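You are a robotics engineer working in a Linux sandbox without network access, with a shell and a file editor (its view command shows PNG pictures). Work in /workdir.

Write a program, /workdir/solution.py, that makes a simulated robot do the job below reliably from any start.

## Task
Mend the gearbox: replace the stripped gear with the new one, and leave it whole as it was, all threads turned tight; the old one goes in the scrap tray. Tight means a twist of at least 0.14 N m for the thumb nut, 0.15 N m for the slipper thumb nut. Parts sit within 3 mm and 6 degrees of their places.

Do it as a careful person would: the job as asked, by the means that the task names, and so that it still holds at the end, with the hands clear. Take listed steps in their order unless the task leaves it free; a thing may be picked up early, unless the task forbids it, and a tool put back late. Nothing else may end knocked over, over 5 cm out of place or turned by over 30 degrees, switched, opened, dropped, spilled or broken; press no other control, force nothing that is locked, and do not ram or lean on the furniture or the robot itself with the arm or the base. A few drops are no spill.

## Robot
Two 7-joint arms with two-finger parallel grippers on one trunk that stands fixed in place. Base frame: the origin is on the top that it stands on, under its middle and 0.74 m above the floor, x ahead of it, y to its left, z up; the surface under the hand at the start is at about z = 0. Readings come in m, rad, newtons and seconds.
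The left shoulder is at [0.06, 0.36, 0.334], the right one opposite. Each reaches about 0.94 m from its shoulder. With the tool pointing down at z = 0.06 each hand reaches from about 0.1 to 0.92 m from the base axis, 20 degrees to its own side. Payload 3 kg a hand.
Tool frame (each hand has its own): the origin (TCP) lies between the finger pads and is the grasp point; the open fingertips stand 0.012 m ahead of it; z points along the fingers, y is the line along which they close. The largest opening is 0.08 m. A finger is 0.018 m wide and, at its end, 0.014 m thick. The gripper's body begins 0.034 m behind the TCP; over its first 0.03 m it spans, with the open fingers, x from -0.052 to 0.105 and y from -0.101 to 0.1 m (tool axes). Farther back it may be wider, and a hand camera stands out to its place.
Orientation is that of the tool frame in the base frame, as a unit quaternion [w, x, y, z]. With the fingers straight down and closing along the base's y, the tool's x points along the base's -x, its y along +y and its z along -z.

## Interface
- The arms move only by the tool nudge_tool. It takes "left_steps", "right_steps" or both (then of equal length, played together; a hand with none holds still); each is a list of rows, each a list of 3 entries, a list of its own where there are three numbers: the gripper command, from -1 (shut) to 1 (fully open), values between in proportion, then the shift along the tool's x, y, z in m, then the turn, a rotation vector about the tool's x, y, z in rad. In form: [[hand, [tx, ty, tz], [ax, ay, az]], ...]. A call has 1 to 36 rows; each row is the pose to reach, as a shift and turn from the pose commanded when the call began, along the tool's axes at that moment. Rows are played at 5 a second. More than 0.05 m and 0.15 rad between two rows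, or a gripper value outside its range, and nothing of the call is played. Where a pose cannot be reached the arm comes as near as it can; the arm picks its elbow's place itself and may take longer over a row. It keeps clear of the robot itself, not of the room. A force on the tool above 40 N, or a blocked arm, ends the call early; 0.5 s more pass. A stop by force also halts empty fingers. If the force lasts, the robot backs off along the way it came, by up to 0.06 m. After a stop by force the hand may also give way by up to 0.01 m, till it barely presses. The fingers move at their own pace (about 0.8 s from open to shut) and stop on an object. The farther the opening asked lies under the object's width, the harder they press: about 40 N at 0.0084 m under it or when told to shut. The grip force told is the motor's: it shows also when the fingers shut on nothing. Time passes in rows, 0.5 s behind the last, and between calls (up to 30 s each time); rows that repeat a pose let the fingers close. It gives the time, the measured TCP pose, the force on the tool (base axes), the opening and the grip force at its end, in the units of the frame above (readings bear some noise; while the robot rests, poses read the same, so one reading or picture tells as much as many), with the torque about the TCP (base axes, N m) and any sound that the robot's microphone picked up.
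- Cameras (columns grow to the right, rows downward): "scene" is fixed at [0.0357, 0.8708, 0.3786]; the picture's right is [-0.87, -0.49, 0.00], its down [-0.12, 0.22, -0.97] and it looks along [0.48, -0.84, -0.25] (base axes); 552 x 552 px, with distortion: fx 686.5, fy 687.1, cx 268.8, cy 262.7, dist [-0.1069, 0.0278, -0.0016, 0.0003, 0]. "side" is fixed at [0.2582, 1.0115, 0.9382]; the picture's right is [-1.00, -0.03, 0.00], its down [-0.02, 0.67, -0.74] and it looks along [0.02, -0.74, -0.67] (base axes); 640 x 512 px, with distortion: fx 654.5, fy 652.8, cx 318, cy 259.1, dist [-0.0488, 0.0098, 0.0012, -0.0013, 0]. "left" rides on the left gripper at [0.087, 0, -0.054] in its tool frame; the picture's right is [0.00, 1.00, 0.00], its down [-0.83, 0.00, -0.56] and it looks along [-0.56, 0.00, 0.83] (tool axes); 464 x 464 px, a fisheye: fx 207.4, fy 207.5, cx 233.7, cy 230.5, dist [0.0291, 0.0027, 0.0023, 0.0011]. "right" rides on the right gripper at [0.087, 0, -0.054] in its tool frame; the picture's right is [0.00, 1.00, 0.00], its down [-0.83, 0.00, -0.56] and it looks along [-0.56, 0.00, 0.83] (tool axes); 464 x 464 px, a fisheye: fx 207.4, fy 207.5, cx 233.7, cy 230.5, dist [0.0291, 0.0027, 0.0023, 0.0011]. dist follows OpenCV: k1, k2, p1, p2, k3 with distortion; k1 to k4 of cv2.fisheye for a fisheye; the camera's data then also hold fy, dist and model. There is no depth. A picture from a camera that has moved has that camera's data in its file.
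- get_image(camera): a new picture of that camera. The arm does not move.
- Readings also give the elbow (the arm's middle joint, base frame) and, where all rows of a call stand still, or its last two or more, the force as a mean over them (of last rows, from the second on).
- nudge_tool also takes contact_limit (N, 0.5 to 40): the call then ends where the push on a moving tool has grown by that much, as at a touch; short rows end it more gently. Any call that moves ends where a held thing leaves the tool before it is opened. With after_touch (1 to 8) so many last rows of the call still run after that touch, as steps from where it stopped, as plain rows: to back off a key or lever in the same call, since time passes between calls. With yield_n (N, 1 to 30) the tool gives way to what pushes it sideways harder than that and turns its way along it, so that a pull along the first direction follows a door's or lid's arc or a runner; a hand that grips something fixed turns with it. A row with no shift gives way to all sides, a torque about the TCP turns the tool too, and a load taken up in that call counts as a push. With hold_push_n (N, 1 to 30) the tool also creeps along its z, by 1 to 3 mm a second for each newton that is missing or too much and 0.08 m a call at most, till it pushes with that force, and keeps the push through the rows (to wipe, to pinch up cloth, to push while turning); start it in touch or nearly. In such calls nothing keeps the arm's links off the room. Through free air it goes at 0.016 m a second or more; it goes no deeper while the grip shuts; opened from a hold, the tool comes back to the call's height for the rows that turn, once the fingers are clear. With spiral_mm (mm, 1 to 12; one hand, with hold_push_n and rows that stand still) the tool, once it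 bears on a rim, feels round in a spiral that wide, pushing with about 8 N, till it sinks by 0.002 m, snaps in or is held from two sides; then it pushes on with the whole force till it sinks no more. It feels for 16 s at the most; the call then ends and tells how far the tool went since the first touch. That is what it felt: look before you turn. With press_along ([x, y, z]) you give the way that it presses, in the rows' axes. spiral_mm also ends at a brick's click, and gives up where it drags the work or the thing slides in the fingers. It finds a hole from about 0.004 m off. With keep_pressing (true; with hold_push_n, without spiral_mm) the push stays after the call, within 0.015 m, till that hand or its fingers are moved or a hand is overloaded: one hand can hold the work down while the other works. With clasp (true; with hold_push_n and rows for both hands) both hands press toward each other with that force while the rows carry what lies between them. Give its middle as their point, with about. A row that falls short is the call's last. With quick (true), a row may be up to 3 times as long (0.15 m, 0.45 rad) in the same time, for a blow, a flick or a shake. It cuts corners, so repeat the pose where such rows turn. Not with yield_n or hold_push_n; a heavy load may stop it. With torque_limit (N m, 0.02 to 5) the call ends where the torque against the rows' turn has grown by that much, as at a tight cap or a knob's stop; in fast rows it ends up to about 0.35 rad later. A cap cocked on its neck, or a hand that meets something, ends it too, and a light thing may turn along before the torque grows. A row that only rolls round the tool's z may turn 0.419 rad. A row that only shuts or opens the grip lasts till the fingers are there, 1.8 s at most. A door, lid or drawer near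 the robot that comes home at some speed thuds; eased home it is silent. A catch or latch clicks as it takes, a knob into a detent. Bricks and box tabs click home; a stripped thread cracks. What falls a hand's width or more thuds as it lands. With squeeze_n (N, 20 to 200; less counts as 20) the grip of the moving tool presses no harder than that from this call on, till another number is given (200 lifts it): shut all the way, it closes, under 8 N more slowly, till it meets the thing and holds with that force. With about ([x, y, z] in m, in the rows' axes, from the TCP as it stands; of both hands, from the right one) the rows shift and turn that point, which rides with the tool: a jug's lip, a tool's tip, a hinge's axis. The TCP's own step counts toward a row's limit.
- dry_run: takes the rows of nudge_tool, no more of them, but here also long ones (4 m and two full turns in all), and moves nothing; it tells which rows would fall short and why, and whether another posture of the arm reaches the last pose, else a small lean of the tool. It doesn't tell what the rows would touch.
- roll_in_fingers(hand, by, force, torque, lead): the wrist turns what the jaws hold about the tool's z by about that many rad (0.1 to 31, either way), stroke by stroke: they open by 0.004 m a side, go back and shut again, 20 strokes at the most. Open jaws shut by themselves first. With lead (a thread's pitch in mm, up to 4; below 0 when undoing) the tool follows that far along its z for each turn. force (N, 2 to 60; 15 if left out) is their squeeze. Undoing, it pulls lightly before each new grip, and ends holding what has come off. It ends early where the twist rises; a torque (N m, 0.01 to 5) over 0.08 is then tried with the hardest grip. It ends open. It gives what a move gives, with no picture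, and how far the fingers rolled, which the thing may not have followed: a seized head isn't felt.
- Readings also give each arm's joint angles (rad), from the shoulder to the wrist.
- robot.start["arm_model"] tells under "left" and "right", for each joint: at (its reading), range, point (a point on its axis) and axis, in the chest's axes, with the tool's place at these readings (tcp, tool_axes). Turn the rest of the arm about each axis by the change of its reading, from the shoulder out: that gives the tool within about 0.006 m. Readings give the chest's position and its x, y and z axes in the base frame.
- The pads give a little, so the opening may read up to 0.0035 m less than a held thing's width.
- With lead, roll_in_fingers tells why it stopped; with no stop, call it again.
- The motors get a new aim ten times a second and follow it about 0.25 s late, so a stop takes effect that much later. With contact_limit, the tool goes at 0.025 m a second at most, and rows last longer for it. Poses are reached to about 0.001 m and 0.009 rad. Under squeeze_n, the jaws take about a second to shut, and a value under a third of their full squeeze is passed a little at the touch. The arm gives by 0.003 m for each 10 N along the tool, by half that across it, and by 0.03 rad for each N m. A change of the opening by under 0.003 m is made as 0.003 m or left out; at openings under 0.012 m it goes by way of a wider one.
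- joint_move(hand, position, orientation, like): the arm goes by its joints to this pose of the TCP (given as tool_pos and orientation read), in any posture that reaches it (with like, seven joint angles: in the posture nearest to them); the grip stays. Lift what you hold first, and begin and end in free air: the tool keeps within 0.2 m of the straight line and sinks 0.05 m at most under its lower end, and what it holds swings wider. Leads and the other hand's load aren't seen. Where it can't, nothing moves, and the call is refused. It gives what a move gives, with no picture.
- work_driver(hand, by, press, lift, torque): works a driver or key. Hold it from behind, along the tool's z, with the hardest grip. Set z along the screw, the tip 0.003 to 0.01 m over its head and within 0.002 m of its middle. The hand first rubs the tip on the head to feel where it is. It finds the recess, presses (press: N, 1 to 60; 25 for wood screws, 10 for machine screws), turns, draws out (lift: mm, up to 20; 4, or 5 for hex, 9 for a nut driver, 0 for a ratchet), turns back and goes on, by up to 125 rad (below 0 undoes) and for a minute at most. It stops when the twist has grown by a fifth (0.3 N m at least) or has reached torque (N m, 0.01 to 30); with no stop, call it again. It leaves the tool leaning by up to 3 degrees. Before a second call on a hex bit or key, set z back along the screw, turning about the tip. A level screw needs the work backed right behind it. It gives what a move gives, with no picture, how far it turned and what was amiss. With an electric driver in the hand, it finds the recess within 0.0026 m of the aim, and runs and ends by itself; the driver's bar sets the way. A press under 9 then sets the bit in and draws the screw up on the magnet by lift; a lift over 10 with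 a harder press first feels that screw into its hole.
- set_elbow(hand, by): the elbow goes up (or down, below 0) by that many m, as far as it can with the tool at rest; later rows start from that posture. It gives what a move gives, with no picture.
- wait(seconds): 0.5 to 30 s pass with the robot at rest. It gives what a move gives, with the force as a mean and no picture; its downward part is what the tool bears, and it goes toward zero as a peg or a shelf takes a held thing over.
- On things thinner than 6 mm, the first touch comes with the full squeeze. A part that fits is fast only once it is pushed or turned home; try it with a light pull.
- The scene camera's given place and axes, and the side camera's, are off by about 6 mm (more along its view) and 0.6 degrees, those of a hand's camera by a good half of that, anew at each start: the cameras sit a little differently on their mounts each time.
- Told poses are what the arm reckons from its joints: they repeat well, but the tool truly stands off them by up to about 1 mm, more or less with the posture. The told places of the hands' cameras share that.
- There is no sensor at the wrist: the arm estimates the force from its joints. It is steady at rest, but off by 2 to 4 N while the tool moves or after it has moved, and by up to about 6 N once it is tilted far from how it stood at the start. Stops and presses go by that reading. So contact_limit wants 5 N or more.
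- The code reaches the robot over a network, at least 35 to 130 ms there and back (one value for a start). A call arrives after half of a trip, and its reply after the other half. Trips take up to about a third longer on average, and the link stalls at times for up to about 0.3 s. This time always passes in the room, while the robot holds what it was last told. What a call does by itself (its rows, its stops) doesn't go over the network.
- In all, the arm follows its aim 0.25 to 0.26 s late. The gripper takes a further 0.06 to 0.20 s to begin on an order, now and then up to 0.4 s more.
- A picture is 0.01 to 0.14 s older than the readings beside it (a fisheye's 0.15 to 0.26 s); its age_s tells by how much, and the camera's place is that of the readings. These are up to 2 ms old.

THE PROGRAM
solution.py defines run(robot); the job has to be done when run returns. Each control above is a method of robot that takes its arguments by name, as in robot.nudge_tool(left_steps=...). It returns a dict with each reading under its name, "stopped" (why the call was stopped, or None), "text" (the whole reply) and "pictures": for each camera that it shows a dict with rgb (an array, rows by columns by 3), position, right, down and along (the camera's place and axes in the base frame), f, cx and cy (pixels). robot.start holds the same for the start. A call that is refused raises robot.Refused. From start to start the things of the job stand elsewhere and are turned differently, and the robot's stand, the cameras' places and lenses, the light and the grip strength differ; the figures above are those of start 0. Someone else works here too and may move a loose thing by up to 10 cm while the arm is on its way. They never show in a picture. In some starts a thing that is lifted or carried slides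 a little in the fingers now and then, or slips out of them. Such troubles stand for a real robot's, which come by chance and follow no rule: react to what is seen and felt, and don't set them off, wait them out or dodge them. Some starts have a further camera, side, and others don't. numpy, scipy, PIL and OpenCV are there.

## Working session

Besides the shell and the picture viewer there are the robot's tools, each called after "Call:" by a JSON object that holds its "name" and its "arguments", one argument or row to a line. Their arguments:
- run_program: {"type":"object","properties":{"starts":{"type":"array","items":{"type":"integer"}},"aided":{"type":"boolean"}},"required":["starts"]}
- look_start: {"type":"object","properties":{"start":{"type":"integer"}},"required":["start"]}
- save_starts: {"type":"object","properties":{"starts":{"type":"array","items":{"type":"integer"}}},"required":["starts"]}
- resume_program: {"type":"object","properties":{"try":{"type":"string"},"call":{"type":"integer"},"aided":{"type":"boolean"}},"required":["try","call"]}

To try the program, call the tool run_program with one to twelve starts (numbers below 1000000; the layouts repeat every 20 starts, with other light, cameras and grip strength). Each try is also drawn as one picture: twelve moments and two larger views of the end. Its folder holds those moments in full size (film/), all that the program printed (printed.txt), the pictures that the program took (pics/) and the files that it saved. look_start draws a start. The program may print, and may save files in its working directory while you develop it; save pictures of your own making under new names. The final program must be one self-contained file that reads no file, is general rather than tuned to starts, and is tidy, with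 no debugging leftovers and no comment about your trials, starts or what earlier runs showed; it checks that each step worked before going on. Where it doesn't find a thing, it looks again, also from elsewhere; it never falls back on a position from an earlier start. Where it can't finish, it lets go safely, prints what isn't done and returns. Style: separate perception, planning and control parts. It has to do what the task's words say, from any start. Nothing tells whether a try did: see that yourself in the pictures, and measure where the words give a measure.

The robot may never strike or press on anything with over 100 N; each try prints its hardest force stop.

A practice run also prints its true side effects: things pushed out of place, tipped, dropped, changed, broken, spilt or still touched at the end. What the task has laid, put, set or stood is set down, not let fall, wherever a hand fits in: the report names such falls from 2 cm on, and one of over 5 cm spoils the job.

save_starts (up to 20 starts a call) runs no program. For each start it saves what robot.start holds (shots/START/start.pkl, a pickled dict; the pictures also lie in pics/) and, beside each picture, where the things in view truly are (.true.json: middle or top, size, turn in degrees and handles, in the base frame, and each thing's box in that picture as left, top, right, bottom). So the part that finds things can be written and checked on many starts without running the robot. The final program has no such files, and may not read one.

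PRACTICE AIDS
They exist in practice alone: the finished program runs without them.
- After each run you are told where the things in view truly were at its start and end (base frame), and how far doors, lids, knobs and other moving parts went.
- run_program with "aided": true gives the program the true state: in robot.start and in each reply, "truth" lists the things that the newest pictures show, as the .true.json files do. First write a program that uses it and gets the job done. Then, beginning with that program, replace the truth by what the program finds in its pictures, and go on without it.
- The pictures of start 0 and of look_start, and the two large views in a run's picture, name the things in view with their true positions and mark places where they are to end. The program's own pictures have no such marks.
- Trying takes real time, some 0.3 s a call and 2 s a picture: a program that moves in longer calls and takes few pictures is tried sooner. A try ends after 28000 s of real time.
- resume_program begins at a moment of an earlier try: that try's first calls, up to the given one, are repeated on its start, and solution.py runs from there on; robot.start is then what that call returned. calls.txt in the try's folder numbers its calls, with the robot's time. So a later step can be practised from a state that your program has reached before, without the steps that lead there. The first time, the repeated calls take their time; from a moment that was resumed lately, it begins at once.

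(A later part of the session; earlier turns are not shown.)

```bash
cd /workdir && cat src/b_percept.py
```

```text
# ======================================================================================
# Perception
# ======================================================================================

# Paints as ranges of log(red / green), log(blue / green) and log(brightness / the table's).
PAINTS = {
    "red": ((0.42, 3.0), (-0.45, 0.25), (-3.0, 1.0)),
    "blue": ((-0.6, 0.2), (0.24, 3.0), (-3.0, 1.0)),
    "green": ((-2.0, -0.12), (-0.9, 0.05), (-3.0, -0.1)),
    "orange": ((0.18, 0.62), (-2.5, -0.55), (-2.0, 1.0)),
    "brown": ((0.20, 0.45), (-0.45, -0.15), (-1.8, -0.35)),
    "white": ((-0.06, 0.07), (-0.14, 0.06), (-0.25, 1.5)),
    "grey": ((-0.08, 0.07), (-0.13, 0.10), (-0.6, 1.5)),
    "shade": ((-0.08, 0.14), (-0.22, 0.10), (-2.6, 0.8)),
    "black": ((-0.10, 0.09), (-0.15, 0.12), (-3.0, -0.4)),
    "mat": ((-0.45, -0.1), (-0.25, 0.05), (-0.7, 0.8)),
    "hole": ((-1.0, 1.0), (-1.0, 1.0), (-4.0, -0.7)),
}
PAINT_BLUR = np.array([0.05, 0.08, 0.25])
BODY_ROW = 340          # the gripper's body shows below this row
FIELD_RADIUS = 228      # of the fisheye's picture circle


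def log_colour(rgb):
    """Two chroma values and the brightness of each pixel."""
    level = np.log(rgb + 6.0)
    brightness = np.log(rgb.mean(axis=-1) + 6.0)
    return np.stack([level[..., 0] - level[..., 1], level[..., 2] - level[..., 1], brightness], axis=-1)


class Camera:
    """The hand camera: its white balance, the table's colour, and how it really sits on its mount."""

    def __init__(self, picture):
        rgb = picture["rgb"].astype(np.float32)
        body = np.median(rgb[405:440, 150:310].reshape(-1, 3), axis=0)      # the gripper is grey
        self.gain = (body.mean() / body).astype(np.float32)
        colours = log_colour(cv2.GaussianBlur(rgb, (0, 0), 1.5) * self.gain)[60:270, 100:360].reshape(-1, 3)
        tinted = colours[colours[:, 0] - colours[:, 1] > 0.2]
        self.table = np.median(tinted if len(tinted) else colours, axis=0)[:2]
        self.mount = np.zeros(6)        # shift and turn, in the camera's axes


class View:
    """One fisheye picture with its geometry and its paints."""

    def __init__(self, picture, camera, tool, opening):
        self.camera, self.tool = camera, tool
        self.told_position = np.array(picture["position"], float)
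        self.told_axes = np.array([picture["right"], picture["down"], picture["along"]], float)
        self.focal = np.array([picture["f"], picture["fy"]])
        self.centre = np.array([picture["cx"], picture["cy"]])
        self.lens = np.array(picture["dist"], float)
        self.rgb = cv2.GaussianBlur(picture["rgb"].astype(np.float32), (0, 0), 0.8) * camera.gain
        self.colour = log_colour(self.rgb)
        rows, columns = np.indices(self.colour.shape[:2])
        self.in_field = np.hypot(columns - self.centre[0], rows - self.centre[1]) < FIELD_RADIUS
        self.blind = ~self.in_field | (rows > BODY_ROW) | self.silhouette(tool, finger_prisms(opening), grow=3)
        self.colour[..., 2] -= self._table_light()
        self.matches = {"any": np.full(rows.shape, 0.5, np.float32)}

    def _table_light(self):
        """The brightness that the table has, or would have, at each pixel."""
        wood = (np.linalg.norm(self.colour[..., :2] - self.camera.table, axis=-1) < 0.1) & self.in_field
        level = cv2.GaussianBlur(self.colour[..., 2], (0, 0), 1.0)
        wood = ndimage.binary_erosion(wood, iterations=2)
        usual = np.median(level[wood] if wood.sum() > 500 else level[self.in_field])
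        light = cv2.morphologyEx(np.where(wood, level, 0), cv2.MORPH_CLOSE, np.ones((45, 45), np.uint8))
        known = (light > 0).astype(np.float32)
        return (cv2.GaussianBlur(light, (0, 0), 8) + 0.02 * usual) / (cv2.GaussianBlur(known, (0, 0), 8) + 0.02)

    @property
    def position(self):
        return self.told_position + self.camera.mount[:3] @ self.told_axes

    @property
    def axes(self):
        return Rotation.from_rotvec(self.camera.mount[3:]).as_matrix() @ self.told_axes

    def project(self, points):
        local = (points - self.position) @ self.axes.T
        across = np.maximum(np.linalg.norm(local[..., :2], axis=-1), 1e-9)
        angle = np.minimum(np.arctan2(across, local[..., 2]), 1.6)
        return self.centre + self.focal * local[..., :2] * (self._bend(angle) / across)[..., None]

    def rays(self, pixels):
        flat = (pixels - self.centre) / self.focal
        bent = np.maximum(np.linalg.norm(flat, axis=-1), 1e-9)
        angle = bent
        for _ in range(5):
            angle = angle * bent / self._bend(angle)
        local = np.concatenate([flat * (np.sin(angle) / bent)[..., None], np.cos(angle)[..., None]], axis=-1)
        return local @ self.axes

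    def _bend(self, angle):
        return angle * (1 + sum(k * angle ** (2 * i + 2) for i, k in enumerate(self.lens)))

    def match(self, paint):
        """How well each pixel shows this paint, from 0 to 1."""
        if paint not in self.matches:
            if paint == "table":
                u, v = self.camera.table
                ranges = np.array([(u - 0.045, u + 0.06), (v - 0.11, v + 0.07), (-0.3, 0.5)])
            else:
                ranges = np.array(PAINTS[paint])
            outside = (self.colour - np.clip(self.colour, ranges[:, 0], ranges[:, 1])) / PAINT_BLUR
            self.matches[paint] = np.exp(-2 * (outside ** 2).sum(axis=-1)).astype(np.float32)
        return self.matches[paint]

    def sample(self, image, points):
        """The image's values where these points (rows by columns by 3) show."""
        pixels = self.project(points).astype(np.float32)
        return cv2.remap(image.astype(np.float32), pixels[..., 0], pixels[..., 1], cv2.INTER_LINEAR)

    def patch(self, pose, prisms, margin):
        """Rows and columns of the pixels round a thing."""
        corners = [pose.at(x, y, z).position for p in prisms for z in (p.low, p.high)
                   for x in (p.core[0] - p.radius - margin, p.core[2] + p.radius + margin)
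                   for y in np.linspace(p.core[1] - p.radius - margin, p.core[3] + p.radius + margin, 4)]
        hull = cv2.convexHull(self.project(np.array(corners)).round().astype(np.int32))
        inside = cv2.fillConvexPoly(np.zeros(self.in_field.shape, np.uint8), hull, 1)
        return np.nonzero(inside.astype(bool) & self.in_field)

    def silhouette(self, pose, prisms, grow=0):
        rows, columns = self.patch(pose, prisms, 0.001)
        mask = np.zeros(self.in_field.shape, bool)
        outline = draw(prisms, pose, self.position, self.rays(np.stack([columns, rows], axis=-1)), 1e-4)[1]
        mask[rows, columns] = outline < 0
        return ndimage.binary_dilation(mask, iterations=grow) if grow else mask


def draw(prisms, pose, origins, rays, softness):
    """Cast rays at a thing. Gives each surface's share of each ray and the ray's distance to the outline.

    A surface is named by its paint and by whether it is a wall.
    """
    origin, rays = pose.local(origins), rays @ pose.rotation
    eye = origin[..., 2].mean()
    climb = np.where(np.abs(rays[:, 2]) < 1e-6, 1e-6, rays[:, 2])
    level = np.maximum((rays[:, :2] ** 2).sum(axis=-1), 1e-12)
    shares, outline = {}, np.full(len(rays), np.inf)

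    def off_core(prism, distance):
        point = origin[..., :2] + distance[:, None] * rays[:, :2]
        return point - np.clip(point, prism.core[:2], prism.core[2:])

    def paint_over(surface, gap):
        cover = np.clip(0.5 - gap / softness, 0, 1)
        for other in shares:
            shares[other] = shares[other] * (1 - cover)
        shares[surface] = shares.get(surface, 0) + cover

    for _, layer in groupby(sorted(prisms, key=lambda p: -abs((p.low + p.high) / 2 - eye)), lambda p: (p.low, p.high)):
        faces = []
        for prism in layer:
            ends = np.sort([(prism.low - origin[..., 2]) / climb, (prism.high - origin[..., 2]) / climb], axis=0)
            ends = np.clip(ends, 0, 2)
            faces.append((prism.face, np.linalg.norm(off_core(prism, ends[0]), axis=-1) - prism.radius))
            if prism.high > prism.low:
                distance = ends[0]
                for _ in range(3 if any(prism.core) else 1):
                    slope = (off_core(prism, distance) * rays[:, :2]).sum(axis=-1)
                    distance = np.clip(distance - slope / level, *ends)
                gap = np.linalg.norm(off_core(prism, distance), axis=-1) - prism.radius
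                paint_over((prism.wall or prism.face, True), gap)
                outline = np.minimum(outline, gap)
        for paint, gap in faces:
            paint_over((paint, False), gap)
    return shares, outline


@dataclass
class Sighting:
    pose: Pose
    likeness: float     # how well the thing's own pixels show its paints
    apart: float        # how much of the rim round it shows another paint than its own
    on_table: float     # how much of that rim shows the table
    seen: float         # the share of it that is not hidden

    @property
    def score(self):
        return self.likeness * self.apart


class Fit:
    """Fits a thing's drawn outline and paints to a picture."""

    def __init__(self, view, kind, pose, hidden, margin=0.009):
        rows, columns = view.patch(pose, kind.prisms, margin)
        chosen = np.random.default_rng(0).permutation(len(rows))[:5000]
        self.view, self.kind = view, kind
        self.pixels = rows[chosen], columns[chosen]
        self.rays = view.rays(np.stack(self.pixels[::-1], axis=-1))
        self.visible = 1.0 - hidden[self.pixels]
        self.softness = 2.5 * np.linalg.norm(pose.position - view.position) / view.focal[0]
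        paints = {p.face for p in kind.prisms} | {p.wall for p in kind.prisms if p.wall} | {"table"}
        self.match = {paint: view.match(paint)[self.pixels] for paint in paints}
        self.own = np.max([self.match[paint] for paint in paints - {"table", "any", "hole", "shade"}], axis=0)
        self.ground = np.maximum(self.match["table"], 0.5 - 0.3 * self.own)

    def drawn(self, pose):
        return draw(self.kind.prisms, pose, self.view.position, self.rays, self.softness)

    def gain(self, pose):
        """How much better the thing at this pose explains the pixels than its absence does."""
        return sum((share * self.visible) @ (self.match[paint] - self.ground)
                   for (paint, _), share in self.drawn(pose)[0].items())

    def settle(self, pose_of, steps):
        """The pose_of(values) that suits the paints best, searched from zero with these first steps."""
        simplex = np.vstack([np.zeros(len(steps)), np.eye(len(steps))])
        best = optimize.minimize(lambda x: -self.gain(pose_of(x * steps)), simplex[0], method="Nelder-Mead",
                                 options={"initial_simplex": simplex, "xatol": 0.05, "fatol": 1.0, "maxfev": 150})
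        return pose_of(best.x * steps)

    def polish(self, pose_of, steps):
        """The nearby pose_of(values) that gives the picture best, with each surface's colour left free."""
        covered = self.view.silhouette(pose_of(0 * steps), self.kind.prisms, grow=3)
        nearest = ndimage.distance_transform_edt(covered, return_distances=False, return_indices=True)
        behind = self.view.rgb[tuple(nearest[:, self.pixels[0], self.pixels[1]])]
        weight = (self.visible * covered[self.pixels])[:, None]

        def misses(x):
            shares = np.stack(list(self.drawn(pose_of(x * steps))[0].values()), axis=-1)
            wanted = weight * (self.view.rgb[self.pixels] - (1 - shares.sum(axis=1, keepdims=True)) * behind)
            shares = weight * shares
            colours = np.linalg.solve(shares.T @ shares + 1e-3 * np.eye(shares.shape[1]), shares.T @ wanted)
            return (wanted - shares @ colours).ravel()

        best = optimize.least_squares(misses, 0 * steps, bounds=(-0.7, 0.7), xtol=0.01, max_nfev=8)
        return pose_of(best.x * steps)

    def judge(self, pose):
        shares, outline = self.drawn(pose)
        telling = [(paint, share * self.visible) for (paint, _), share in shares.items() if paint not in ("any", "shade")]
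        likeness = sum(share @ self.match[paint] for paint, share in telling) / (sum(s.sum() for _, s in telling) + 1e-6)
        rim = self.visible * (outline > self.softness) * (outline < self.softness + 0.004)
        rim = rim / (rim.sum() + 1e-6)
        ends = self.view.project(np.array([pose.at(y=y).position for y in (-self.kind.reach, self.kind.reach)]))
        in_field = np.linalg.norm(ends - self.view.centre, axis=-1).max() < FIELD_RADIUS
        seen = in_field * self.visible[outline < 0].sum() / max((outline < 0).sum(), 1)
        return Sighting(pose, likeness, 1 - rim @ self.own, rim @ self.match["table"], seen)


def sight(view, kind, guess, hidden):
    """Look for a thing that rests on a level face within a few millimetres of the guess."""
    def shifted(start):
        return lambda x: Pose(start.position + [x[0], x[1], 0], spin(x[2:].sum()) @ start.rotation)

    steps = np.array([0.003, 0.003, 0.05] if kind.period else [0.003, 0.003])
    pose = guess
    for _ in range(2):
        fit, start = Fit(view, kind, pose, hidden), pose
        pose = fit.settle(shifted(start), steps)
        if np.linalg.norm(pose.position - start.position) < 0.003:
            break
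    sighting = fit.judge(pose)
    if sighting.score > 0.6:
        sighting.pose = fit.polish(shifted(pose), steps)
    return sighting


def ground_grid(x_range, y_range, cell):
    """The middles of a grid's cells on the table, indexed by x and then by y."""
    x, y = np.meshgrid(np.arange(*x_range, cell), np.arange(*y_range, cell), indexing="ij")
    return np.stack([x, y, np.zeros_like(x)], axis=-1)


def likely_places(view, kind, hidden, z=0.0, count=4):
    """The poses at which a thing's plan matches the picture best, as seen from straight above."""
    cell = 0.002
    grid = ground_grid(*WORK_AREA, cell) + (z + 0.7 * kind.height) * UP
    visible = view.sample(~hidden, grid)
    half = int(kind.reach / cell) + 5
    plan = ground_grid(*[(-half * cell, (half + 0.5) * cell)] * 2, cell) + UP
    yaws = np.arange(0, kind.period, np.radians(12)) if kind.period else [0.0]
    paint = {p.face: visible * view.sample(view.match(p.face), grid) for p in kind.prisms if p.face != "any"}
    own = np.max([image for name, image in paint.items() if name != "hole"], axis=0)
    scores = []
    for yaw in yaws:
        origins = plan.reshape(-1, 3)
        shares, outline = draw(kind.prisms, Pose.flat(0, 0, 0, yaw), origins, np.tile(-UP, (len(origins), 1)), cell)
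        rim = (outline > 0.002) & (outline < 0.008)
        terms = [(paint[name], shares[name, False] / (outline < 0).sum()) for name in paint]
        terms.append((own, -0.8 * rim / rim.sum()))
        scores.append(sum(cv2.filter2D(image, -1, weights.reshape(plan.shape[:2]).astype(np.float32))
                          for image, weights in terms))
    best = np.max(scores, axis=0)
    peaks = np.argwhere((best == ndimage.maximum_filter(best, 9)) & (best > 0.25))
    peaks = sorted(map(tuple, peaks), key=lambda p: -best[p])[:count]
    return [Pose.flat(*grid[p][:2], z, yaws[np.argmax([s[p] for s in scores])]) for p in peaks]


def search(view, kind, hidden, z=0.0):
    """All likely sightings of a thing in a picture, the best first."""
    found = [sight(view, kind, guess, hidden) for guess in likely_places(view, kind, hidden, z)]
    return sorted(found, key=lambda s: -s.score)


def nut_poses(gearbox):
    """The three nuts of the whole gearbox, each with its kind."""
    return [(SLIPPER_NUT, gearbox.at(y=SHAFT_Y, z=0.090)), (THUMB_NUT, gearbox.at(y=STUD_Y, z=0.048)),
            (THUMB_NUT, gearbox.at(y=-STUD_Y, z=0.048))]


def find_gearbox(views):
    """The gearbox's rough pose from its red nut and two blue ones, or None."""
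    guesses = []
    for view in views:
        blue = likely_places(view, THUMB_NUT, view.blind, z=0.048, count=8)
        guesses += [Pose.flat(*(a.position + b.position)[:2] / 2, 0, np.arctan2(*(b.position - a.position)[:2] * [-1, 1]))
                    for a in blue for b in blue
                    if abs(np.linalg.norm(a.position - b.position) - 2 * STUD_Y) < 0.015]

    def support(gearbox):
        """The least, over the nuts, of how well their paint shows where they would be."""
        spots = ground_grid(*[(-0.006, 0.007)] * 2, 0.003) + 0.012 * UP
        return min(np.mean([view.sample(view.match(kind.prisms[0].face), pose.position + spots).mean() for view in views])
                   for kind, pose in nut_poses(gearbox))

    best = max(guesses, key=support, default=None)
    return best if best is not None and support(best) > 0.3 else None


def calibrate(camera, views, gearbox):
    """Find the gearbox's exact pose and the camera's seat on its mount from views all round the nuts."""
    def placed(values):
        camera.mount = values[3:]
        return Pose.flat(*(gearbox.position[:2] + values[:2]), 0, gearbox.yaw + values[2])

    def misses(values):
        nuts = nut_poses(placed(values))
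        pixels = [view.project(nuts[index][1].at(z=0.007).position) - pixel for view, index, pixel in marks]
        return np.concatenate([np.ravel(pixels) / 0.3, values[3:6] / 0.003, values[6:] / 0.005])

    values = np.r_[np.zeros(3), camera.mount]
    for _ in range(2):
        marks = []
        for view in views:
            for index, (kind, pose) in enumerate(nut_poses(placed(values))):
                seen = sight(view, kind, pose, view.blind)
                if seen.likeness > 0.75 and seen.apart > 0.95 and seen.seen > 0.95:
                    marks.append((view, index, view.project(seen.pose.at(z=0.007).position)))
        if len(marks) < 8 or len({index for _, index, _ in marks}) < 3:
            return None
        values = optimize.least_squares(misses, values, loss="soft_l1", x_scale=0.001).x
    return placed(values)


class Terrain:
    """How high things stand on the table: a fixed layer for the big things and a mask of loose, low ones."""
    CELL = 0.004
    LOW = 0.024
    LEVELS = np.array([0.0, 0.008, 0.025, 0.036, 0.05, 0.064, 0.08, 0.105, 0.13, 0.16, 0.2])

    def __init__(self, views, gearbox):
        self.grid = ground_grid(*WORK_AREA, self.CELL)
        votes = weights = 0
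        for view in views:
            steepness = view.position[2] / np.linalg.norm(self.grid - view.position, axis=-1)
            weight = view.sample(~(view.blind | view.silhouette(gearbox, HOLDER, grow=2)), self.grid) * steepness ** 8
            votes, weights = votes + weight * view.sample(view.match("table"), self.grid), weights + weight
        holder = self.plan(gearbox, HOLDER)
        self.loose = (votes <= 0.5 * weights) & (holder == 0)
        bulky = ndimage.binary_opening(self.loose & (self.plan(gearbox, HOLDER, 0.012) == 0), np.ones((7, 7)))
        hull = self._hull(views, gearbox) * ndimage.binary_dilation(bulky, iterations=2) * self.loose
        self.fixed = np.maximum(holder, np.where(hull > 0.04, hull, 0))

    def _hull(self, views, gearbox):
        """The greatest height over each cell through which no picture shows the table or something flat."""
        through = [((np.max([view.match(p) for p in ("table", "mat", "red")], axis=0) > 0.5)
                    | view.silhouette(gearbox, HOLDER[:1])) & ~view.blind for view in views]
        through = [ndimage.binary_opening(mask, iterations=2) for mask in through]
        hull = np.zeros(self.grid.shape[:2])
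        for level, above in zip(self.LEVELS[2:], [*self.LEVELS[3:], 0.3]):
            clear = np.any([view.sample(mask, self.grid + level * UP) > 0.5 for view, mask in zip(views, through)], axis=0)
            hull[~clear] = above - 0.001
        return hull

    def plan(self, pose, prisms, margin=0.0):
        """The heights of a thing over the cells."""
        points = pose.local(self.grid)[..., :2]
        heights = np.zeros(self.grid.shape[:2])
        for p in prisms:
            inside = np.linalg.norm(points - np.clip(points, p.core[:2], p.core[2:]), axis=-1) < p.radius + margin
            heights = np.maximum(heights, inside * p.high)
        return heights

    def cells(self, points):
        index = np.round((points[..., :2] - self.grid[0, 0, :2]) / self.CELL).astype(int)
        return tuple(np.clip(index[..., k], 0, self.grid.shape[k] - 1) for k in range(2))

    def mark(self, kind, pose, there):
        self.loose[self.plan(pose, kind.prisms, 0.001 if there else 0.007) > 0] = there

    def update(self, view, hidden):
        """Take in what a new picture shows of the loose things under the camera."""
        upward = (view.position - self.grid) / view.position[2]
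        usable = (np.linalg.norm(upward[..., :2], axis=-1) < 0.9) & (view.sample(hidden, self.grid) < 0.1)
        usable &= view.sample(view.in_field, self.grid) > 0.9
        table = view.sample(view.match("table"), self.grid) > 0.4
        heights = np.maximum(self.fixed, self.loose * self.LOW)
        behind = np.any([heights[self.cells(self.grid + z * upward)] > z for z in np.arange(0, 0.11, 0.006)], axis=0)
        self.loose = (self.loose | (usable & ~behind)) & ~(usable & table)

    def clearance(self, without=None, kept=None):
        """A function that gives the level distance from points to what stands higher than they do."""
        loose = self.loose if without is None else self.loose & (without == 0)
        heights = np.maximum(self.fixed, (loose if kept is None else loose | kept) * self.LOW)
        fields = np.array([ndimage.distance_transform_edt(heights <= level) - ndimage.distance_transform_edt(heights > level)
                           for level in self.LEVELS]) * self.CELL - self.CELL / 2

        def distance(points):
            level = np.clip(np.searchsorted(self.LEVELS, points[..., 2] - 0.003) - 1, 0, None)
            return fields[(level, *self.cells(points))]
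        return distance
```

```bash
cd /workdir && cat src/c_plan.py src/d_control.py
```

```text
# ======================================================================================
# Planning
# ======================================================================================

TRAVEL_HEIGHT = 0.135       # of the TCP; what it holds then clears the gearbox
YAW_RANGE = np.radians([-45, 262])      # that the right wrist can take over the table


@dataclass
class Aim:
    """A pose of the hand. The yaw is not wrapped, since the wrist cannot turn without end."""
    position: np.ndarray
    yaw: float
    tilt: float = 0.0

    @property
    def pose(self):
        return Pose(np.array(self.position, float), pointing_down(self.yaw, self.tilt))

    def at_height(self, z):
        return Aim(np.array([*self.position[:2], z]), self.yaw, self.tilt)

    def raised(self, by):
        return self.at_height(self.position[2] + by)

    def turned_to(self, yaw):
        return Aim(self.position, yaw, self.tilt)


def in_wrist_range(yaw):
    return YAW_RANGE.mean() + wrap(yaw - YAW_RANGE.mean())


def grip_aim(kind, pose, yaw=None):
    """Where the hand is when it holds a thing at this pose; a round thing can be held at any yaw."""
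    yaw = in_wrist_range(pose.yaw + np.pi / 2) if yaw is None else yaw
    return Aim(pose.at(y=kind.grip_y, z=kind.grip_height).position, yaw, kind.tilt)


def held_pose(kind, aim):
    """The pose of the thing that the hand holds at this aim."""
    return Pose(np.array(aim.position), spin(aim.yaw - np.pi / 2)).at(y=-kind.grip_y, z=-kind.grip_height)


def open_width(kind):
    return kind.width + 2 * kind.play


def hand_room(clearance, aim, opening):
    return clearance(aim.position + hand_points(opening) @ aim.pose.rotation.T).min()


def rank_aims(aims, clearance, opening, yaw_now):
    """The aims in the order of the room that they leave the hand, and then of the turn that they need."""
    return sorted(aims, key=lambda a: 0.002 * abs(a.yaw - yaw_now) - min(hand_room(clearance, a, opening), 0.02))


def grasps(terrain, kind, pose, yaw_now):
    """The ways to take hold of a thing on the table, the best first."""
    yaws = [None] if kind.period else np.radians(np.arange(-40, 256, 15))
    clearance = terrain.clearance(without=terrain.plan(pose, kind.prisms, 0.007))
    return rank_aims([grip_aim(kind, pose, yaw) for yaw in yaws], clearance, open_width(kind), yaw_now)


def tray_aims(terrain, kind, tray, yaw_now):
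    """The ways to set a thing down in the middle of the tray, with the fingers along its length."""
    yaws = [in_wrist_range(tray.yaw + half + off) for half in (0, np.pi) for off in np.radians([0, -20, 20])]
    aims = [grip_aim(kind, tray.at(z=TRAY_FLOOR), yaw) for yaw in yaws if YAW_RANGE[0] < yaw < YAW_RANGE[1]]
    return rank_aims(aims, terrain.clearance(without=terrain.plan(tray, TRAY.prisms, 0.015)), open_width(kind), yaw_now)


def resting_places(terrain, kind, gearbox, kept, yaw_now, count=40):
    """Aims that set a thing down on free table near the gearbox, the best first; kept cells are left free."""
    spots = ground_grid((0.11, 0.52), (-0.16, 0.42), 0.01).reshape(-1, 3)
    for_thing, for_hand = terrain.clearance(kept=kept), terrain.clearance()
    spots = spots[for_thing(spots) > kind.width / 2]
    circle = np.arange(12) * TURN / 12
    outline = np.array([(p.radius * np.cos(a), y + p.radius * np.sin(a), 0) for p in kind.prisms if p.high > p.low
                        for y in np.linspace(p.core[1], p.core[3], 7 if kind.period else 1) for a in circle])
    sweep = np.array([(0.11 * np.cos(a), 0.11 * np.sin(a), TRAVEL_HEIGHT + 0.034) for a in circle])
    overhead = for_hand(spots[:, None] + sweep).min(axis=1)
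    distance = np.linalg.norm(spots - gearbox.position, axis=1)
    choices = []
    for yaw in np.radians(np.arange(0, 241, 15 if kind.period else 30)):
        pose = Pose.flat(0, 0, 0, yaw - np.pi / 2)
        aim = grip_aim(kind, pose, yaw)
        gap = for_thing(spots[:, None] + outline @ pose.rotation.T).min(axis=1)
        room = for_hand(spots[:, None] + aim.position + hand_points(open_width(kind)) @ aim.pose.rotation.T).min(axis=1)
        least = np.minimum(np.minimum(gap, room), overhead + 0.01)
        merit = (np.minimum(gap, 0.026) + np.minimum(room, 0.022) + 4 * np.minimum(least, 0.012)
                 - 0.06 * distance - 0.002 * abs(yaw - yaw_now))
        choices += [(merit[i], Aim(spots[i] + aim.position, yaw, kind.tilt)) for i in np.nonzero(least > 0.003)[0]]
    chosen = []
    for _, aim in sorted(choices, key=lambda c: -c[0]):
        if all(np.linalg.norm(aim.position - a.position) + 0.03 * abs(aim.yaw - a.yaw) > 0.025 for a in chosen):
            chosen.append(aim)
        if len(chosen) == count:
            break
    return chosen


def survey_aims():
    """High views that cover the table between them."""
    return [Aim(np.array(position), *np.radians(angles)) for position, angles in (
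        ((0.40, 0.10, 0.34), (0, 25)), ((0.27, -0.06, 0.30), (90, 10)),
        ((0.42, 0.12, 0.33), (180, 10)), ((0.30, 0.20, 0.30), (255, 10)))]


def calibration_aims(gearbox):
    """Close views of the gearbox from its four sides."""
    return [Aim(gearbox.at(y=y, z=TRAVEL_HEIGHT).position, in_wrist_range(gearbox.yaw + np.radians(yaw)))
            for y, yaw in ((-0.04, 255), (0.02, 180), (0.03, 90), (-0.03, 0))]


# ======================================================================================
# Control
# ======================================================================================

SHUT = -1.0
STILL = [0.0, 0.0, 0.0]
MAX_ROWS = 36
SHOULDERS = {"left": (0.06, 0.36), "right": (0.06, -0.36)}


class Slipped(Failure):
    """The part is no longer in the fingers."""


class Blocked(Failure):
    """The hand met something or could not get there."""


def grip_command(opening):
    return float(np.clip(opening / 0.04 - 1, -1, 1))


class Arm:
    """Moves one arm. It keeps track of the commanded pose, from which the robot counts each call's rows."""

    def __init__(self, robot, side):
        self.robot, self.side = robot, side
        self.reading = robot.start
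        self.command = self.pose
        self.grip = grip_command(self.opening)
        self.held = None        # the kind of thing in the fingers

    def read(self, name):
        return np.array(self.reading[f"{self.side}_{name}"], float)

    @property
    def opening(self):
        return float(self.read("opening"))

    @property
    def pose(self):
        w, x, y, z = self.read("orientation")
        return Pose(self.read("tool_pos"), Rotation.from_quat([x, y, z, w]).as_matrix())

    @property
    def height(self):
        return self.read("tool_pos")[2]

    @property
    def aim(self):
        """The commanded pose, with the yaw unwrapped by the last joint's angle."""
        outward = self.command.position[:2] - SHOULDERS[self.side]
        roughly = np.arctan2(outward[1], outward[0]) + self.read("joint angles")[6] * (1 if self.side == "left" else -1)
        yaw = roughly + wrap(self.command.yaw - roughly)
        lean = pointing_down(yaw).T @ self.command.rotation
        return Aim(self.command.position, yaw, np.arctan2(lean[0, 2], lean[2, 2]))

    def picture(self):
        return self.robot.get_image(camera=self.side)["pictures"][self.side]

    def play(self, rows, loaded=False, **options):
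        """Play rows and say whether they ran to their end. A loaded tool stands off its commanded pose."""
        self.reading = self.robot.nudge_tool(**{f"{self.side}_steps": rows}, **options)
        self.grip, shift, turn = rows[-1]
        asked = Pose(self.command.at(*shift).position, self.command.rotation @ Rotation.from_rotvec(turn).as_matrix())
        if self.reading["stopped"] or "hold_push_n" in options:
            self.command = self.pose
        elif loaded:
            self.command = asked
        else:
            miss = Rotation.from_matrix(asked.rotation.T @ self.pose.rotation).as_rotvec()
            self.command = Pose((asked.position + self.pose.position) / 2,
                                asked.rotation @ Rotation.from_rotvec(miss / 2).as_matrix())
        return not self.reading["stopped"]

    def rows_through(self, aims):
        rows, last = [], np.zeros(3)
        for aim in aims:
            turn = Rotation.from_matrix(self.command.rotation.T @ aim.pose.rotation).as_rotvec()
            long_way = turn * (1 - TURN / max(np.linalg.norm(turn), 1e-9))
            last = min(turn, long_way, key=lambda t: np.linalg.norm(t - last))
            rows.append([self.grip, self.command.local(aim.pose.position).tolist(), last.tolist()])
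        return rows

    def line(self, goal, step, angle, start=None):
        start = start or self.aim
        count = int(max(1, np.ceil(np.linalg.norm(goal.position - start.position) / step),
                        np.ceil(np.hypot(goal.yaw - start.yaw, goal.tilt - start.tilt) / angle)))
        return [Aim(start.position + (goal.position - start.position) * share, start.yaw + (goal.yaw - start.yaw) * share,
                    start.tilt + (goal.tilt - start.tilt) * share) for share in np.arange(1, count + 1) / count]

    def glide(self, goal, step=0.035, angle=0.135, settle=0, **options):
        """Go straight to the goal and say whether the way was free."""
        while True:
            aims = self.line(goal, step, angle) + [goal] * settle
            free = self.play(self.rows_through(aims[:20]), **options)
            if self.held:
                self.check_hold()
            if not free or len(aims) <= 20:
                return free

    def move(self, goal, **options):
        if not self.glide(goal, **options) or np.linalg.norm(self.pose.position - goal.position) > 0.005:
            self.command = self.pose
            raise Blocked(f"the {self.side} hand did not get to {np.round(goal.position, 3)}")

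    def rise(self, height=TRAVEL_HEIGHT, **options):
        if self.height < height - 0.003:
            self.move(self.aim.at_height(height), **options)

    def travel(self, goal, **options):
        """Go up to the travelling height and across to over the goal."""
        self.rise()
        pace = {} if self.held else {"step": 0.06, "angle": 0.3, "quick": True}
        self.move(goal.at_height(max(goal.position[2], TRAVEL_HEIGHT)), **pace, **options)

    def can_reach(self, goal):
        aims = self.line(goal.at_height(max(goal.position[2], TRAVEL_HEIGHT)), 1.0, 1.5) + [goal]
        return "fall short" not in self.robot.dry_run(**{f"{self.side}_steps": self.rows_through(aims)})["text"]

    def open(self, width):
        self.held = None
        self.play([[grip_command(width), STILL, STILL]])

    def shut(self, squeeze=200):
        self.play([[SHUT, STILL, STILL]], loaded=True, squeeze_n=squeeze)

    def take(self, kind):
        self.shut()
        self.held = kind
        self.check_hold()

    def check_hold(self):
        if not -0.0045 < self.opening - self.held.width < 0.003:
            self.held = None
            raise Slipped("the fingers do not hold the part")

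    def feel_in(self, push, width):
        """Press straight down, feeling round in a spiral of this width in millimetres where the part catches."""
        self.play([[SHUT, STILL, STILL]] * 10, hold_push_n=push, spiral_mm=width,
                  press_along=(-UP @ self.command.rotation).tolist())
        self.check_hold()

    @staticmethod
    def roll_rows(grip, start, end, depth, pitch=0.0):
        """Rows that roll the tool from one angle to another, following a thread from this depth."""
        count = int(np.ceil(abs(end - start) / 0.41))
        return [[grip, [0.0, 0.0, float(depth + pitch * (a - start) / TURN)], [0.0, 0.0, float(a)]]
                for a in np.linspace(start, end, count + 1)[1:]]

    def roll(self, by, pitch=0.0, **options):
        """Roll the tool; a positive angle screws down."""
        return self.play(self.roll_rows(self.grip, 0.0, by, 0.0, pitch), **options)

    def undo_stroke(self, swing, pitch, opening):
        """Let go, roll back, grip again and undo by the swing, in one call."""
        loose = grip_command(opening)
        self.play([[loose, STILL, STILL], *self.roll_rows(loose, 0.0, swing, 0.0), [SHUT, STILL, [0.0, 0.0, float(swing)]],
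                   *self.roll_rows(SHUT, swing, 0.0, 0.0, pitch)], loaded=True)

    def comes_away(self, pull=0.0035):
        """Pull lightly and say whether the held part follows; if it does not, ease off again."""
        before = self.height
        self.play([[SHUT, [0.0, 0.0, -pull], STILL]] * 2, loaded=True)
        if self.height - before > 0.0016:
            return True
        self.play([[SHUT, [0.0, 0.0, pull], STILL]], loaded=True)
        return False

    def twist_on_release(self, width):
        """Let go and give the twist that the fingers held until then."""
        before = self.read("wrist_torque")[2]
        self.open(width)
        return before - self.read("wrist_torque")[2]
```

```bash
cd /workdir && cat src/e_job.py; cat build.sh; cat dev/wrap.py
```

```text
# ======================================================================================
# The job
# ======================================================================================

TRIES = 5
LOOK_HEIGHT = 0.10
TIGHT = 0.2         # N m; the task asks for 0.14 and 0.15
NUT_SQUEEZE = 30    # N; the fingers then slip on a tight nut long before its thread gives
LEFT_PARKING = Aim(np.array([0.48, 0.50, 0.58]), 0.0)


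class Job:
    def __init__(self, robot):
        self.arm, self.left = Arm(robot, "right"), Arm(robot, "left")
        self.stack = gearbox_parts()
        self.old = Part("stripped gear", OLD_GEAR, IDLER_Y, 0.0222, 0.041)
        self.new = Part("new gear", NEW_GEAR, IDLER_Y, 0.0222, 0.041, home=False)
        self.tray = Part("scrap tray", TRAY, 0.0, 0.0, 0.0, home=False)
        self.camera = self.gearbox = self.terrain = self.cover_spot = None

    def steps(self):
        yield "find the gearbox, the new gear and the scrap tray", self.survey
        for part in self.stack:
            yield f"take off the {part.name}", partial(self.transfer, part, self.set_aside)
        yield "put the stripped gear in the scrap tray", partial(self.transfer, self.old, self.scrap)
        for part in [self.new, *reversed(self.stack)]:
            yield f"fit the {part.name}", partial(self.transfer, part, self.fit)
        yield "check the result", self.inspect

    # ---- looking

    def look(self):
        """Take a picture, bring the map up to date, and give the view with the pixels that hide the table."""
        picture = self.arm.picture()
        self.camera = self.camera or Camera(picture)
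        view = View(picture, self.camera, self.arm.pose, self.arm.opening)
        if self.terrain:
            hidden = view.blind | view.silhouette(self.gearbox, HOLDER, grow=2)
            if self.arm.held:
                hidden |= view.silhouette(held_pose(self.arm.held, self.arm.aim), self.arm.held.prisms, grow=14)
            self.terrain.update(view, hidden)
        return view

    def look_from(self, aim):
        self.arm.travel(aim, settle=2)
        return self.look()

    def survey(self):
        for arm in (self.arm, self.left):
            arm.rise(0.36)
        self.left.travel(LEFT_PARKING)
        views = []
        for nudge in (0.0, 0.03, -0.03):
            self.arm.rise(0.3)
            views += [self.look_from(Aim(aim.position + [0, nudge, abs(nudge)], aim.yaw, aim.tilt)) for aim in survey_aims()]
            rough = find_gearbox(views)
            if rough is not None:
                close = calibration_aims(rough)
                self.arm.travel(close[0].at_height(0.3))
                views += [self.look_from(aim) for aim in close]
                self.gearbox = calibrate(self.camera, views, rough)
            if self.gearbox is not None:
                break
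        else:
            raise Failure("the gearbox was not found")
        self.terrain = Terrain(views, self.gearbox)
        for part in (self.new, self.tray):
            if not any(self.spot(part, view) for view in views):
                self.look_for(part)
        places = resting_places(self.terrain, COVER, self.gearbox, self.kept_free(), self.gearbox.yaw + np.pi / 2)
        self.cover_spot = held_pose(COVER, self.first_in_reach(places))

    def spot(self, part, view):
        """Look in this view for a part on the table, first where it was; note its place and say if it is there."""
        hidden = view.blind | view.silhouette(self.gearbox, HOLDER, grow=1)
        twins = [p.place for p in self.stack if p.kind is part.kind and p is not part and p.place is not None]

        def true(seen):
            return (seen.likeness > 0.68 and seen.apart > 0.87 and seen.on_table > 0.45 and seen.seen > 0.7
                    and all(np.linalg.norm(seen.pose.position - twin.position) > 0.012 for twin in twins))

        found = [] if part.place is None else [s for s in [sight(view, part.kind, part.place, hidden)] if true(s)]
        found = found or [s for s in search(view, part.kind, hidden) if true(s)]
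        if found:
            self.moved(part, found[0].pose)
        return bool(found)

    def moved(self, part, place):
        """Note that a part now rests here, or with None that it has left the table."""
        if part.place is not None:
            self.terrain.mark(part.kind, part.place, False)
        if place is not None:
            self.terrain.mark(part.kind, place, True)
        part.place = place

    def look_for(self, part):
        self.arm.rise()
        self.arm.travel(Aim(self.gearbox.at(z=0.3).position, self.arm.aim.yaw))
        for aim in survey_aims():
            if self.spot(part, self.look_from(aim)):
                self.arm.travel(Aim(self.gearbox.at(z=0.3).position, self.arm.aim.yaw))
                return
        raise Failure(f"the {part.name} was not found")

    def seat_of(self, part):
        return self.gearbox.at(y=part.station, z=part.seat)

    def shows_home(self, part, view):
        seen = sight(view, part.kind, self.seat_of(part), view.blind)
        return seen.likeness > 0.6 and np.linalg.norm(seen.pose.position - self.seat_of(part).position) < 0.004

    # ---- moving parts

    def first_in_reach(self, aims):
        for aim in aims:
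            if self.arm.can_reach(aim):
                return aim
        raise Failure("no such place is in reach")

    def kept_free(self):
        """The cells that are left free for the hand round the new gear and the tray, and for the cover."""
        wanted = [(self.new.place, NEW_GEAR, 0.018), (self.tray.place, TRAY, 0.004), (self.cover_spot, COVER, 0.0)]
        return sum(self.terrain.plan(pose, kind.prisms, margin) for pose, kind, margin in wanted if pose is not None) > 0

    def transfer(self, part, deliver):
        """Take a part from wherever it is and deliver it; after a mishap, find it again and start over."""
        for tries_left in range(TRIES, -1, -1):
            try:
                self.take_off(part) if part.home else self.pick_up(part)
                return deliver(part)
            except (Slipped, Blocked):
                if not tries_left:
                    raise
                self.recover(part)

    def recover(self, part):
        if self.arm.held:
            return self.set_aside(part)
        self.arm.open(open_width(part.kind))
        self.arm.rise()
        if part.place is None:
            part.home = self.shows_home(part, self.look_from(grip_aim(part.kind, self.seat_of(part))))
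            if not part.home:
                self.look_for(part)

    def close_on(self, kind, aim):
        """Come down over a part, the last of the way by feel."""
        self.arm.move(aim.raised(kind.height + 0.006))
        self.arm.move(aim, step=0.005, contact_limit=10)

    def take_off(self, part):
        kind = part.kind
        aim = grip_aim(kind, self.seat_of(part), self.gearbox.yaw + part.swing[0] if part.pitch else None)
        if part.pitch:
            aim = aim.raised(max(0.0, SHAFT_TOP - 0.034 - aim.position[2]))
        self.arm.grip = grip_command(open_width(kind))
        self.arm.travel(aim)
        self.close_on(kind, aim)
        self.arm.take(kind)
        if part.pitch:
            self.unscrew(part)
        self.arm.move(self.arm.aim.at_height(part.entry + kind.grip_height + 0.008), step=0.004, contact_limit=15)
        part.home = False
        self.arm.rise()

    def pick_up(self, part):
        kind, aim = part.kind, None
        for _ in range(TRIES):
            expected = part.place
            aim = self.first_in_reach(grasps(self.terrain, kind, expected, self.arm.aim.yaw))
            self.arm.grip = grip_command(open_width(kind))
            self.arm.travel(aim)
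            self.arm.move(aim.at_height(LOOK_HEIGHT), settle=2)
            if not self.spot(part, self.look()):
                self.look_for(part)
            elif np.linalg.norm(part.place.position - expected.position) < 0.006:
                break
        else:
            raise Failure(f"the {part.name} does not keep still")
        self.close_on(kind, grip_aim(kind, part.place, None if kind.period else aim.yaw))
        self.arm.take(kind)
        self.moved(part, None)
        self.arm.rise()

    def set_down(self, part, aim):
        self.arm.move(aim.raised(0.03))
        self.arm.glide(aim.raised(-0.0003), step=0.005, contact_limit=8)
        if self.arm.height > aim.position[2] + 0.012:
            raise Blocked(f"something is under the {part.name}")
        self.arm.open(open_width(part.kind))
        self.moved(part, held_pose(part.kind, aim))
        self.arm.rise()

    def set_aside(self, part):
        if part.kind is COVER:
            self.cover_spot = None
        for _ in range(TRIES):
            aim = self.first_in_reach(resting_places(self.terrain, part.kind, self.gearbox, self.kept_free(), self.arm.aim.yaw))
            self.look_from(aim)
            taken = self.terrain.loose & (self.terrain.plan(held_pose(part.kind, aim), part.kind.prisms, 0.004) > 0)
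            if not taken.any() and hand_room(self.terrain.clearance(), aim, open_width(part.kind)) > 0:
                return self.set_down(part, aim)
        raise Failure(f"there is no room for the {part.name}")

    def scrap(self, part):
        for _ in range(TRIES):
            expected = self.tray.place
            aim = self.first_in_reach(tray_aims(self.terrain, part.kind, expected, self.arm.aim.yaw))
            if not self.spot(self.tray, self.look_from(aim)):
                self.look_for(self.tray)
            elif np.linalg.norm(self.tray.place.position - expected.position) < 0.008:
                self.set_down(part, grip_aim(part.kind, self.tray.place.at(z=TRAY_FLOOR), aim.yaw))
                return
        raise Failure("the scrap tray does not keep still")

    def fit(self, part):
        kind = part.kind
        home = grip_aim(kind, self.seat_of(part), self.gearbox.yaw + part.swing[1] if part.pitch else None)
        entry = home.at_height(part.entry + kind.grip_height)
        deep_enough = entry.position[2] + 0.002 if part.pitch else home.position[2] + 0.004
        self.look_from(home)
        self.arm.move(entry.raised(0.008), step=0.02)
        for width in (3, 4, 6):
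            self.arm.feel_in(6 if part.pitch else 9, width)
            if self.arm.height < deep_enough:
                break
        else:
            raise Blocked(f"the {part.name} does not go home")
        if part.pitch:
            self.screw_down(part, home)
        self.arm.open(open_width(kind))
        part.home = True
        self.arm.rise(settle=2)
        if not self.shows_home(part, self.look()):
            raise Failure(f"the {part.name} is not in its place")

    # ---- threads

    def unscrew(self, part):
        """Undo the nut in the fingers, stroke by stroke, until it follows a light pull."""
        swing = part.swing[1] - part.swing[0]
        self.arm.roll(-swing, part.pitch, loaded=True)
        for stroke in range(1, int(14 * TURN / swing)):
            if stroke * swing > 4.5 * TURN and self.arm.comes_away():
                return
            self.arm.undo_stroke(swing, part.pitch, part.kind.width + 0.010)
            self.arm.check_hold()
        raise Failure(f"the {part.name} does not come off")

    def screw_down(self, part, home):
        """Start the nut on its thread and turn it until the fingers hold the twist that makes it tight."""
        swing, loose = part.swing[1] - part.swing[0], part.kind.width + 0.010
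        self.arm.shut(NUT_SQUEEZE)
        self.arm.roll(swing, hold_push_n=4)
        if self.arm.comes_away(0.0045):
            raise Blocked(f"the {part.name} does not take the thread")
        height = self.arm.height
        self.arm.open(loose)
        tight_strokes = 0
        for _ in range(int(12 * TURN / swing)):
            self.arm.move(Aim(np.array([*home.position[:2], height]), self.arm.aim.yaw))
            self.arm.roll(self.arm.aim.yaw - home.yaw)
            self.arm.shut(NUT_SQUEEZE)
            self.arm.roll(swing, part.pitch, loaded=True, torque_limit=0.4)
            tight_strokes += self.arm.twist_on_release(loose) > TIGHT
            if tight_strokes == 2:
                return
            height = max(height - part.pitch * swing / TURN, home.position[2] + 0.001, SHAFT_TOP - 0.034)
        raise Failure(f"the {part.name} does not come tight")

    # ---- the end

    def inspect(self):
        views = [self.look_from(aim) for aim in calibration_aims(self.gearbox)[2:]]
        for part in self.stack:
            if part.pitch and not any(self.shows_home(part, view) for view in views):
                raise Failure(f"the {part.name} is not in its place")

    def stand_clear(self):
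        if self.arm.held:
            self.arm.glide(self.arm.aim.at_height(0.0), step=0.005, contact_limit=6)
            self.arm.open(self.arm.opening + 0.012)
        self.arm.glide(self.arm.aim.at_height(max(self.arm.height, 0.22)))


def run(robot):
    job = Job(robot)
    steps = list(job.steps())
    for index, (_, step) in enumerate(steps):
        try:
            step()
        except (Failure, robot.Refused) as trouble:
            print(f"Stopped: {trouble}.")
            print("Not done: " + "; ".join(name for name, _ in steps[index:]) + ".")
            break
    else:
        print("The gearbox is mended and the stripped gear is in the scrap tray.")
    job.stand_clear()
#!/bin/sh
cd /workdir; cat src/[a-e]_*.py > solution.py; [ "$1" = dev ] && cat dev/wrap.py >> solution.py; python3 -m py_compile solution.py


# ---------------- development wrapper (not part of the final program)
import pickle as _pk, time as _tm, traceback as _tb
_LOG=open('log.txt','w'); _T0=_tm.time(); _ST={'n':0,'t':0,'truth':None,'tag':''}
def _log(*a): print(*a,file=_LOG,flush=True)
def _mm(v): return '('+','.join('%.1f'%(1e3*x) for x in v)+')'
class _Proxy:
    def __init__(s,r): s._r=r; s.start=r.start; s.Refused=r.Refused
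    def __getattr__(s,name):
        f=getattr(s._r,name)
        def call(**kw):
            r=f(**kw); _ST['n']+=1
            if name=='get_image':
                pic=dict(r['pictures'][kw['camera']]); a=_ST['job'].arm
                pic.update(tool_pos=a.reading['right_tool_pos'],tool_q=a.reading['right_orientation'],opening=a.opening,truth=r.get('truth'),mount=None if _ST['job'].camera is None else _ST['job'].camera.mount.copy(),held=next((k for k,v in globals().items() if v is a.held and k.isupper()),None) if a.held else None,tag=_ST['tag'])
                _pk.dump(pic,open('p%04d.pkl'%_ST['n'],'wb')); _ST['truth']=r.get('truth'); o=''
                if a.held and r.get('truth'):
                    for t in r['truth']:
                        if 'centre' in t and 'tilt' in t and np.linalg.norm(np.array(t['centre'])-a.pose.position)<0.03:
                            o+=' INHAND %s tool%s tilt %s yaw %s'%(t['name'],_mm((np.array(t['centre'])-a.pose.position)@pointing_down(a.aim.yaw)),t['tilt'],t['yaw'])
                _log('  %d pic'%_ST['n'],o)
            elif name=='dry_run':
                if 'every row' not in r['text']: _log('  %d dry'%_ST['n'],r['text'][:120])
            else:
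                h='left' if 'left_steps' in kw else 'right'; _ST['t']=r['time']; w,x,y,z=r[h+'_orientation']; R=Rotation.from_quat([x,y,z,w]).as_matrix()
                extra={k:v for k,v in r.items() if not k.startswith(('left','right','chest','stop')) and k not in('text','time','truth','pictures')}
                _log('  %d t%.1f'%(_ST['n'],r['time']),h[0],len(kw.get(h+'_steps',[])),_mm(r[h+'_tool_pos']),'y%.0f'%np.degrees(np.arctan2(-R[0,1],R[1,1])),'F',r[h+'_contact_force'],'Tz',r[h+'_wrist_torque'][2],'op %.1f'%(1e3*r[h+'_opening']),'g',r[h+'_grasp_force'],''.join(k[0] for k in kw if 'steps' not in k),('STOP '+r['stopped'][:150].replace('stopped in ','').replace('(right hand)','').split('; the comm')[0]) if r['stopped'] else '',extra or '')
            return r
        return call
def _trace(cls,name,result=False):
    f=getattr(cls,name)
    def g(self,*a,**k):
        tag=name+' '+' '.join(x.name for x in a if isinstance(x,Part))
        if not result: _ST['tag']=tag; _log('>',tag,'t%.0f'%_ST['t'],'real%.0f'%(_tm.time()-_T0))
        try: r=f(self,*a,**k)
        except Exception as e: _log('! ',tag,type(e).__name__,e); raise
        if result: _log('=',tag,r if not isinstance(r,float) else round(r,2))
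        return r
    setattr(cls,name,g)
for _n in [n for n in 'survey look_for recover take_off pick_up set_aside set_down scrap fit unscrew screw_down inspect stand_clear right_up'.split() if hasattr(Job,n)]: _trace(Job,_n)
for _n in ['spot','shows_home']: _trace(Job,_n,True)
for _n in ['comes_away','twist_on_release']: _trace(Arm,_n,True)
_sight=sight
def sight(view,kind,guess,hidden,*a,**k):
    s=_sight(view,kind,guess,hidden,*a,**k)
    if _ST['job'].terrain:
        near=[t for t in _ST['truth'] or [] if 'tilt' in t and np.linalg.norm(np.array(t['centre'])-s.pose.at(z=kind.height/2).position)<0.008]
        near.sort(key=lambda t:np.linalg.norm(np.array(t['centre'])-s.pose.at(z=kind.height/2).position))
        _log('    sight',_mm(s.pose.position),'y%.1f L%.2f A%.2f T%.2f S%.2f'%(np.degrees(s.pose.yaw),s.likeness,s.apart,s.on_table,s.seen),*['ERR %s %s tilt %s yaw %s'%(t['name'],_mm(s.pose.at(z=kind.height/2).position-t['centre']),t['tilt'],t['yaw']) for t in near[:1]])
    return s
_init=Job.__init__
def _i(self,robot): _init(self,robot); _ST['job']=self
Job.__init__=_i
_run=run
def run(robot):
    try: _run(_Proxy(robot))
    except Exception: _log(_tb.format_exc()); raise
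    finally:
        j=_ST['job']
        if j.gearbox is not None: _log('gearbox',_mm(j.gearbox.position),np.degrees(j.gearbox.yaw),'mount',_mm(j.camera.mount))
        if j.terrain: _pk.dump((j.terrain.fixed,j.terrain.loose),open('terrain.pk','wb'))
        _log('END t%.0f real%.0f'%(_ST['t'],_tm.time()-_T0))
```

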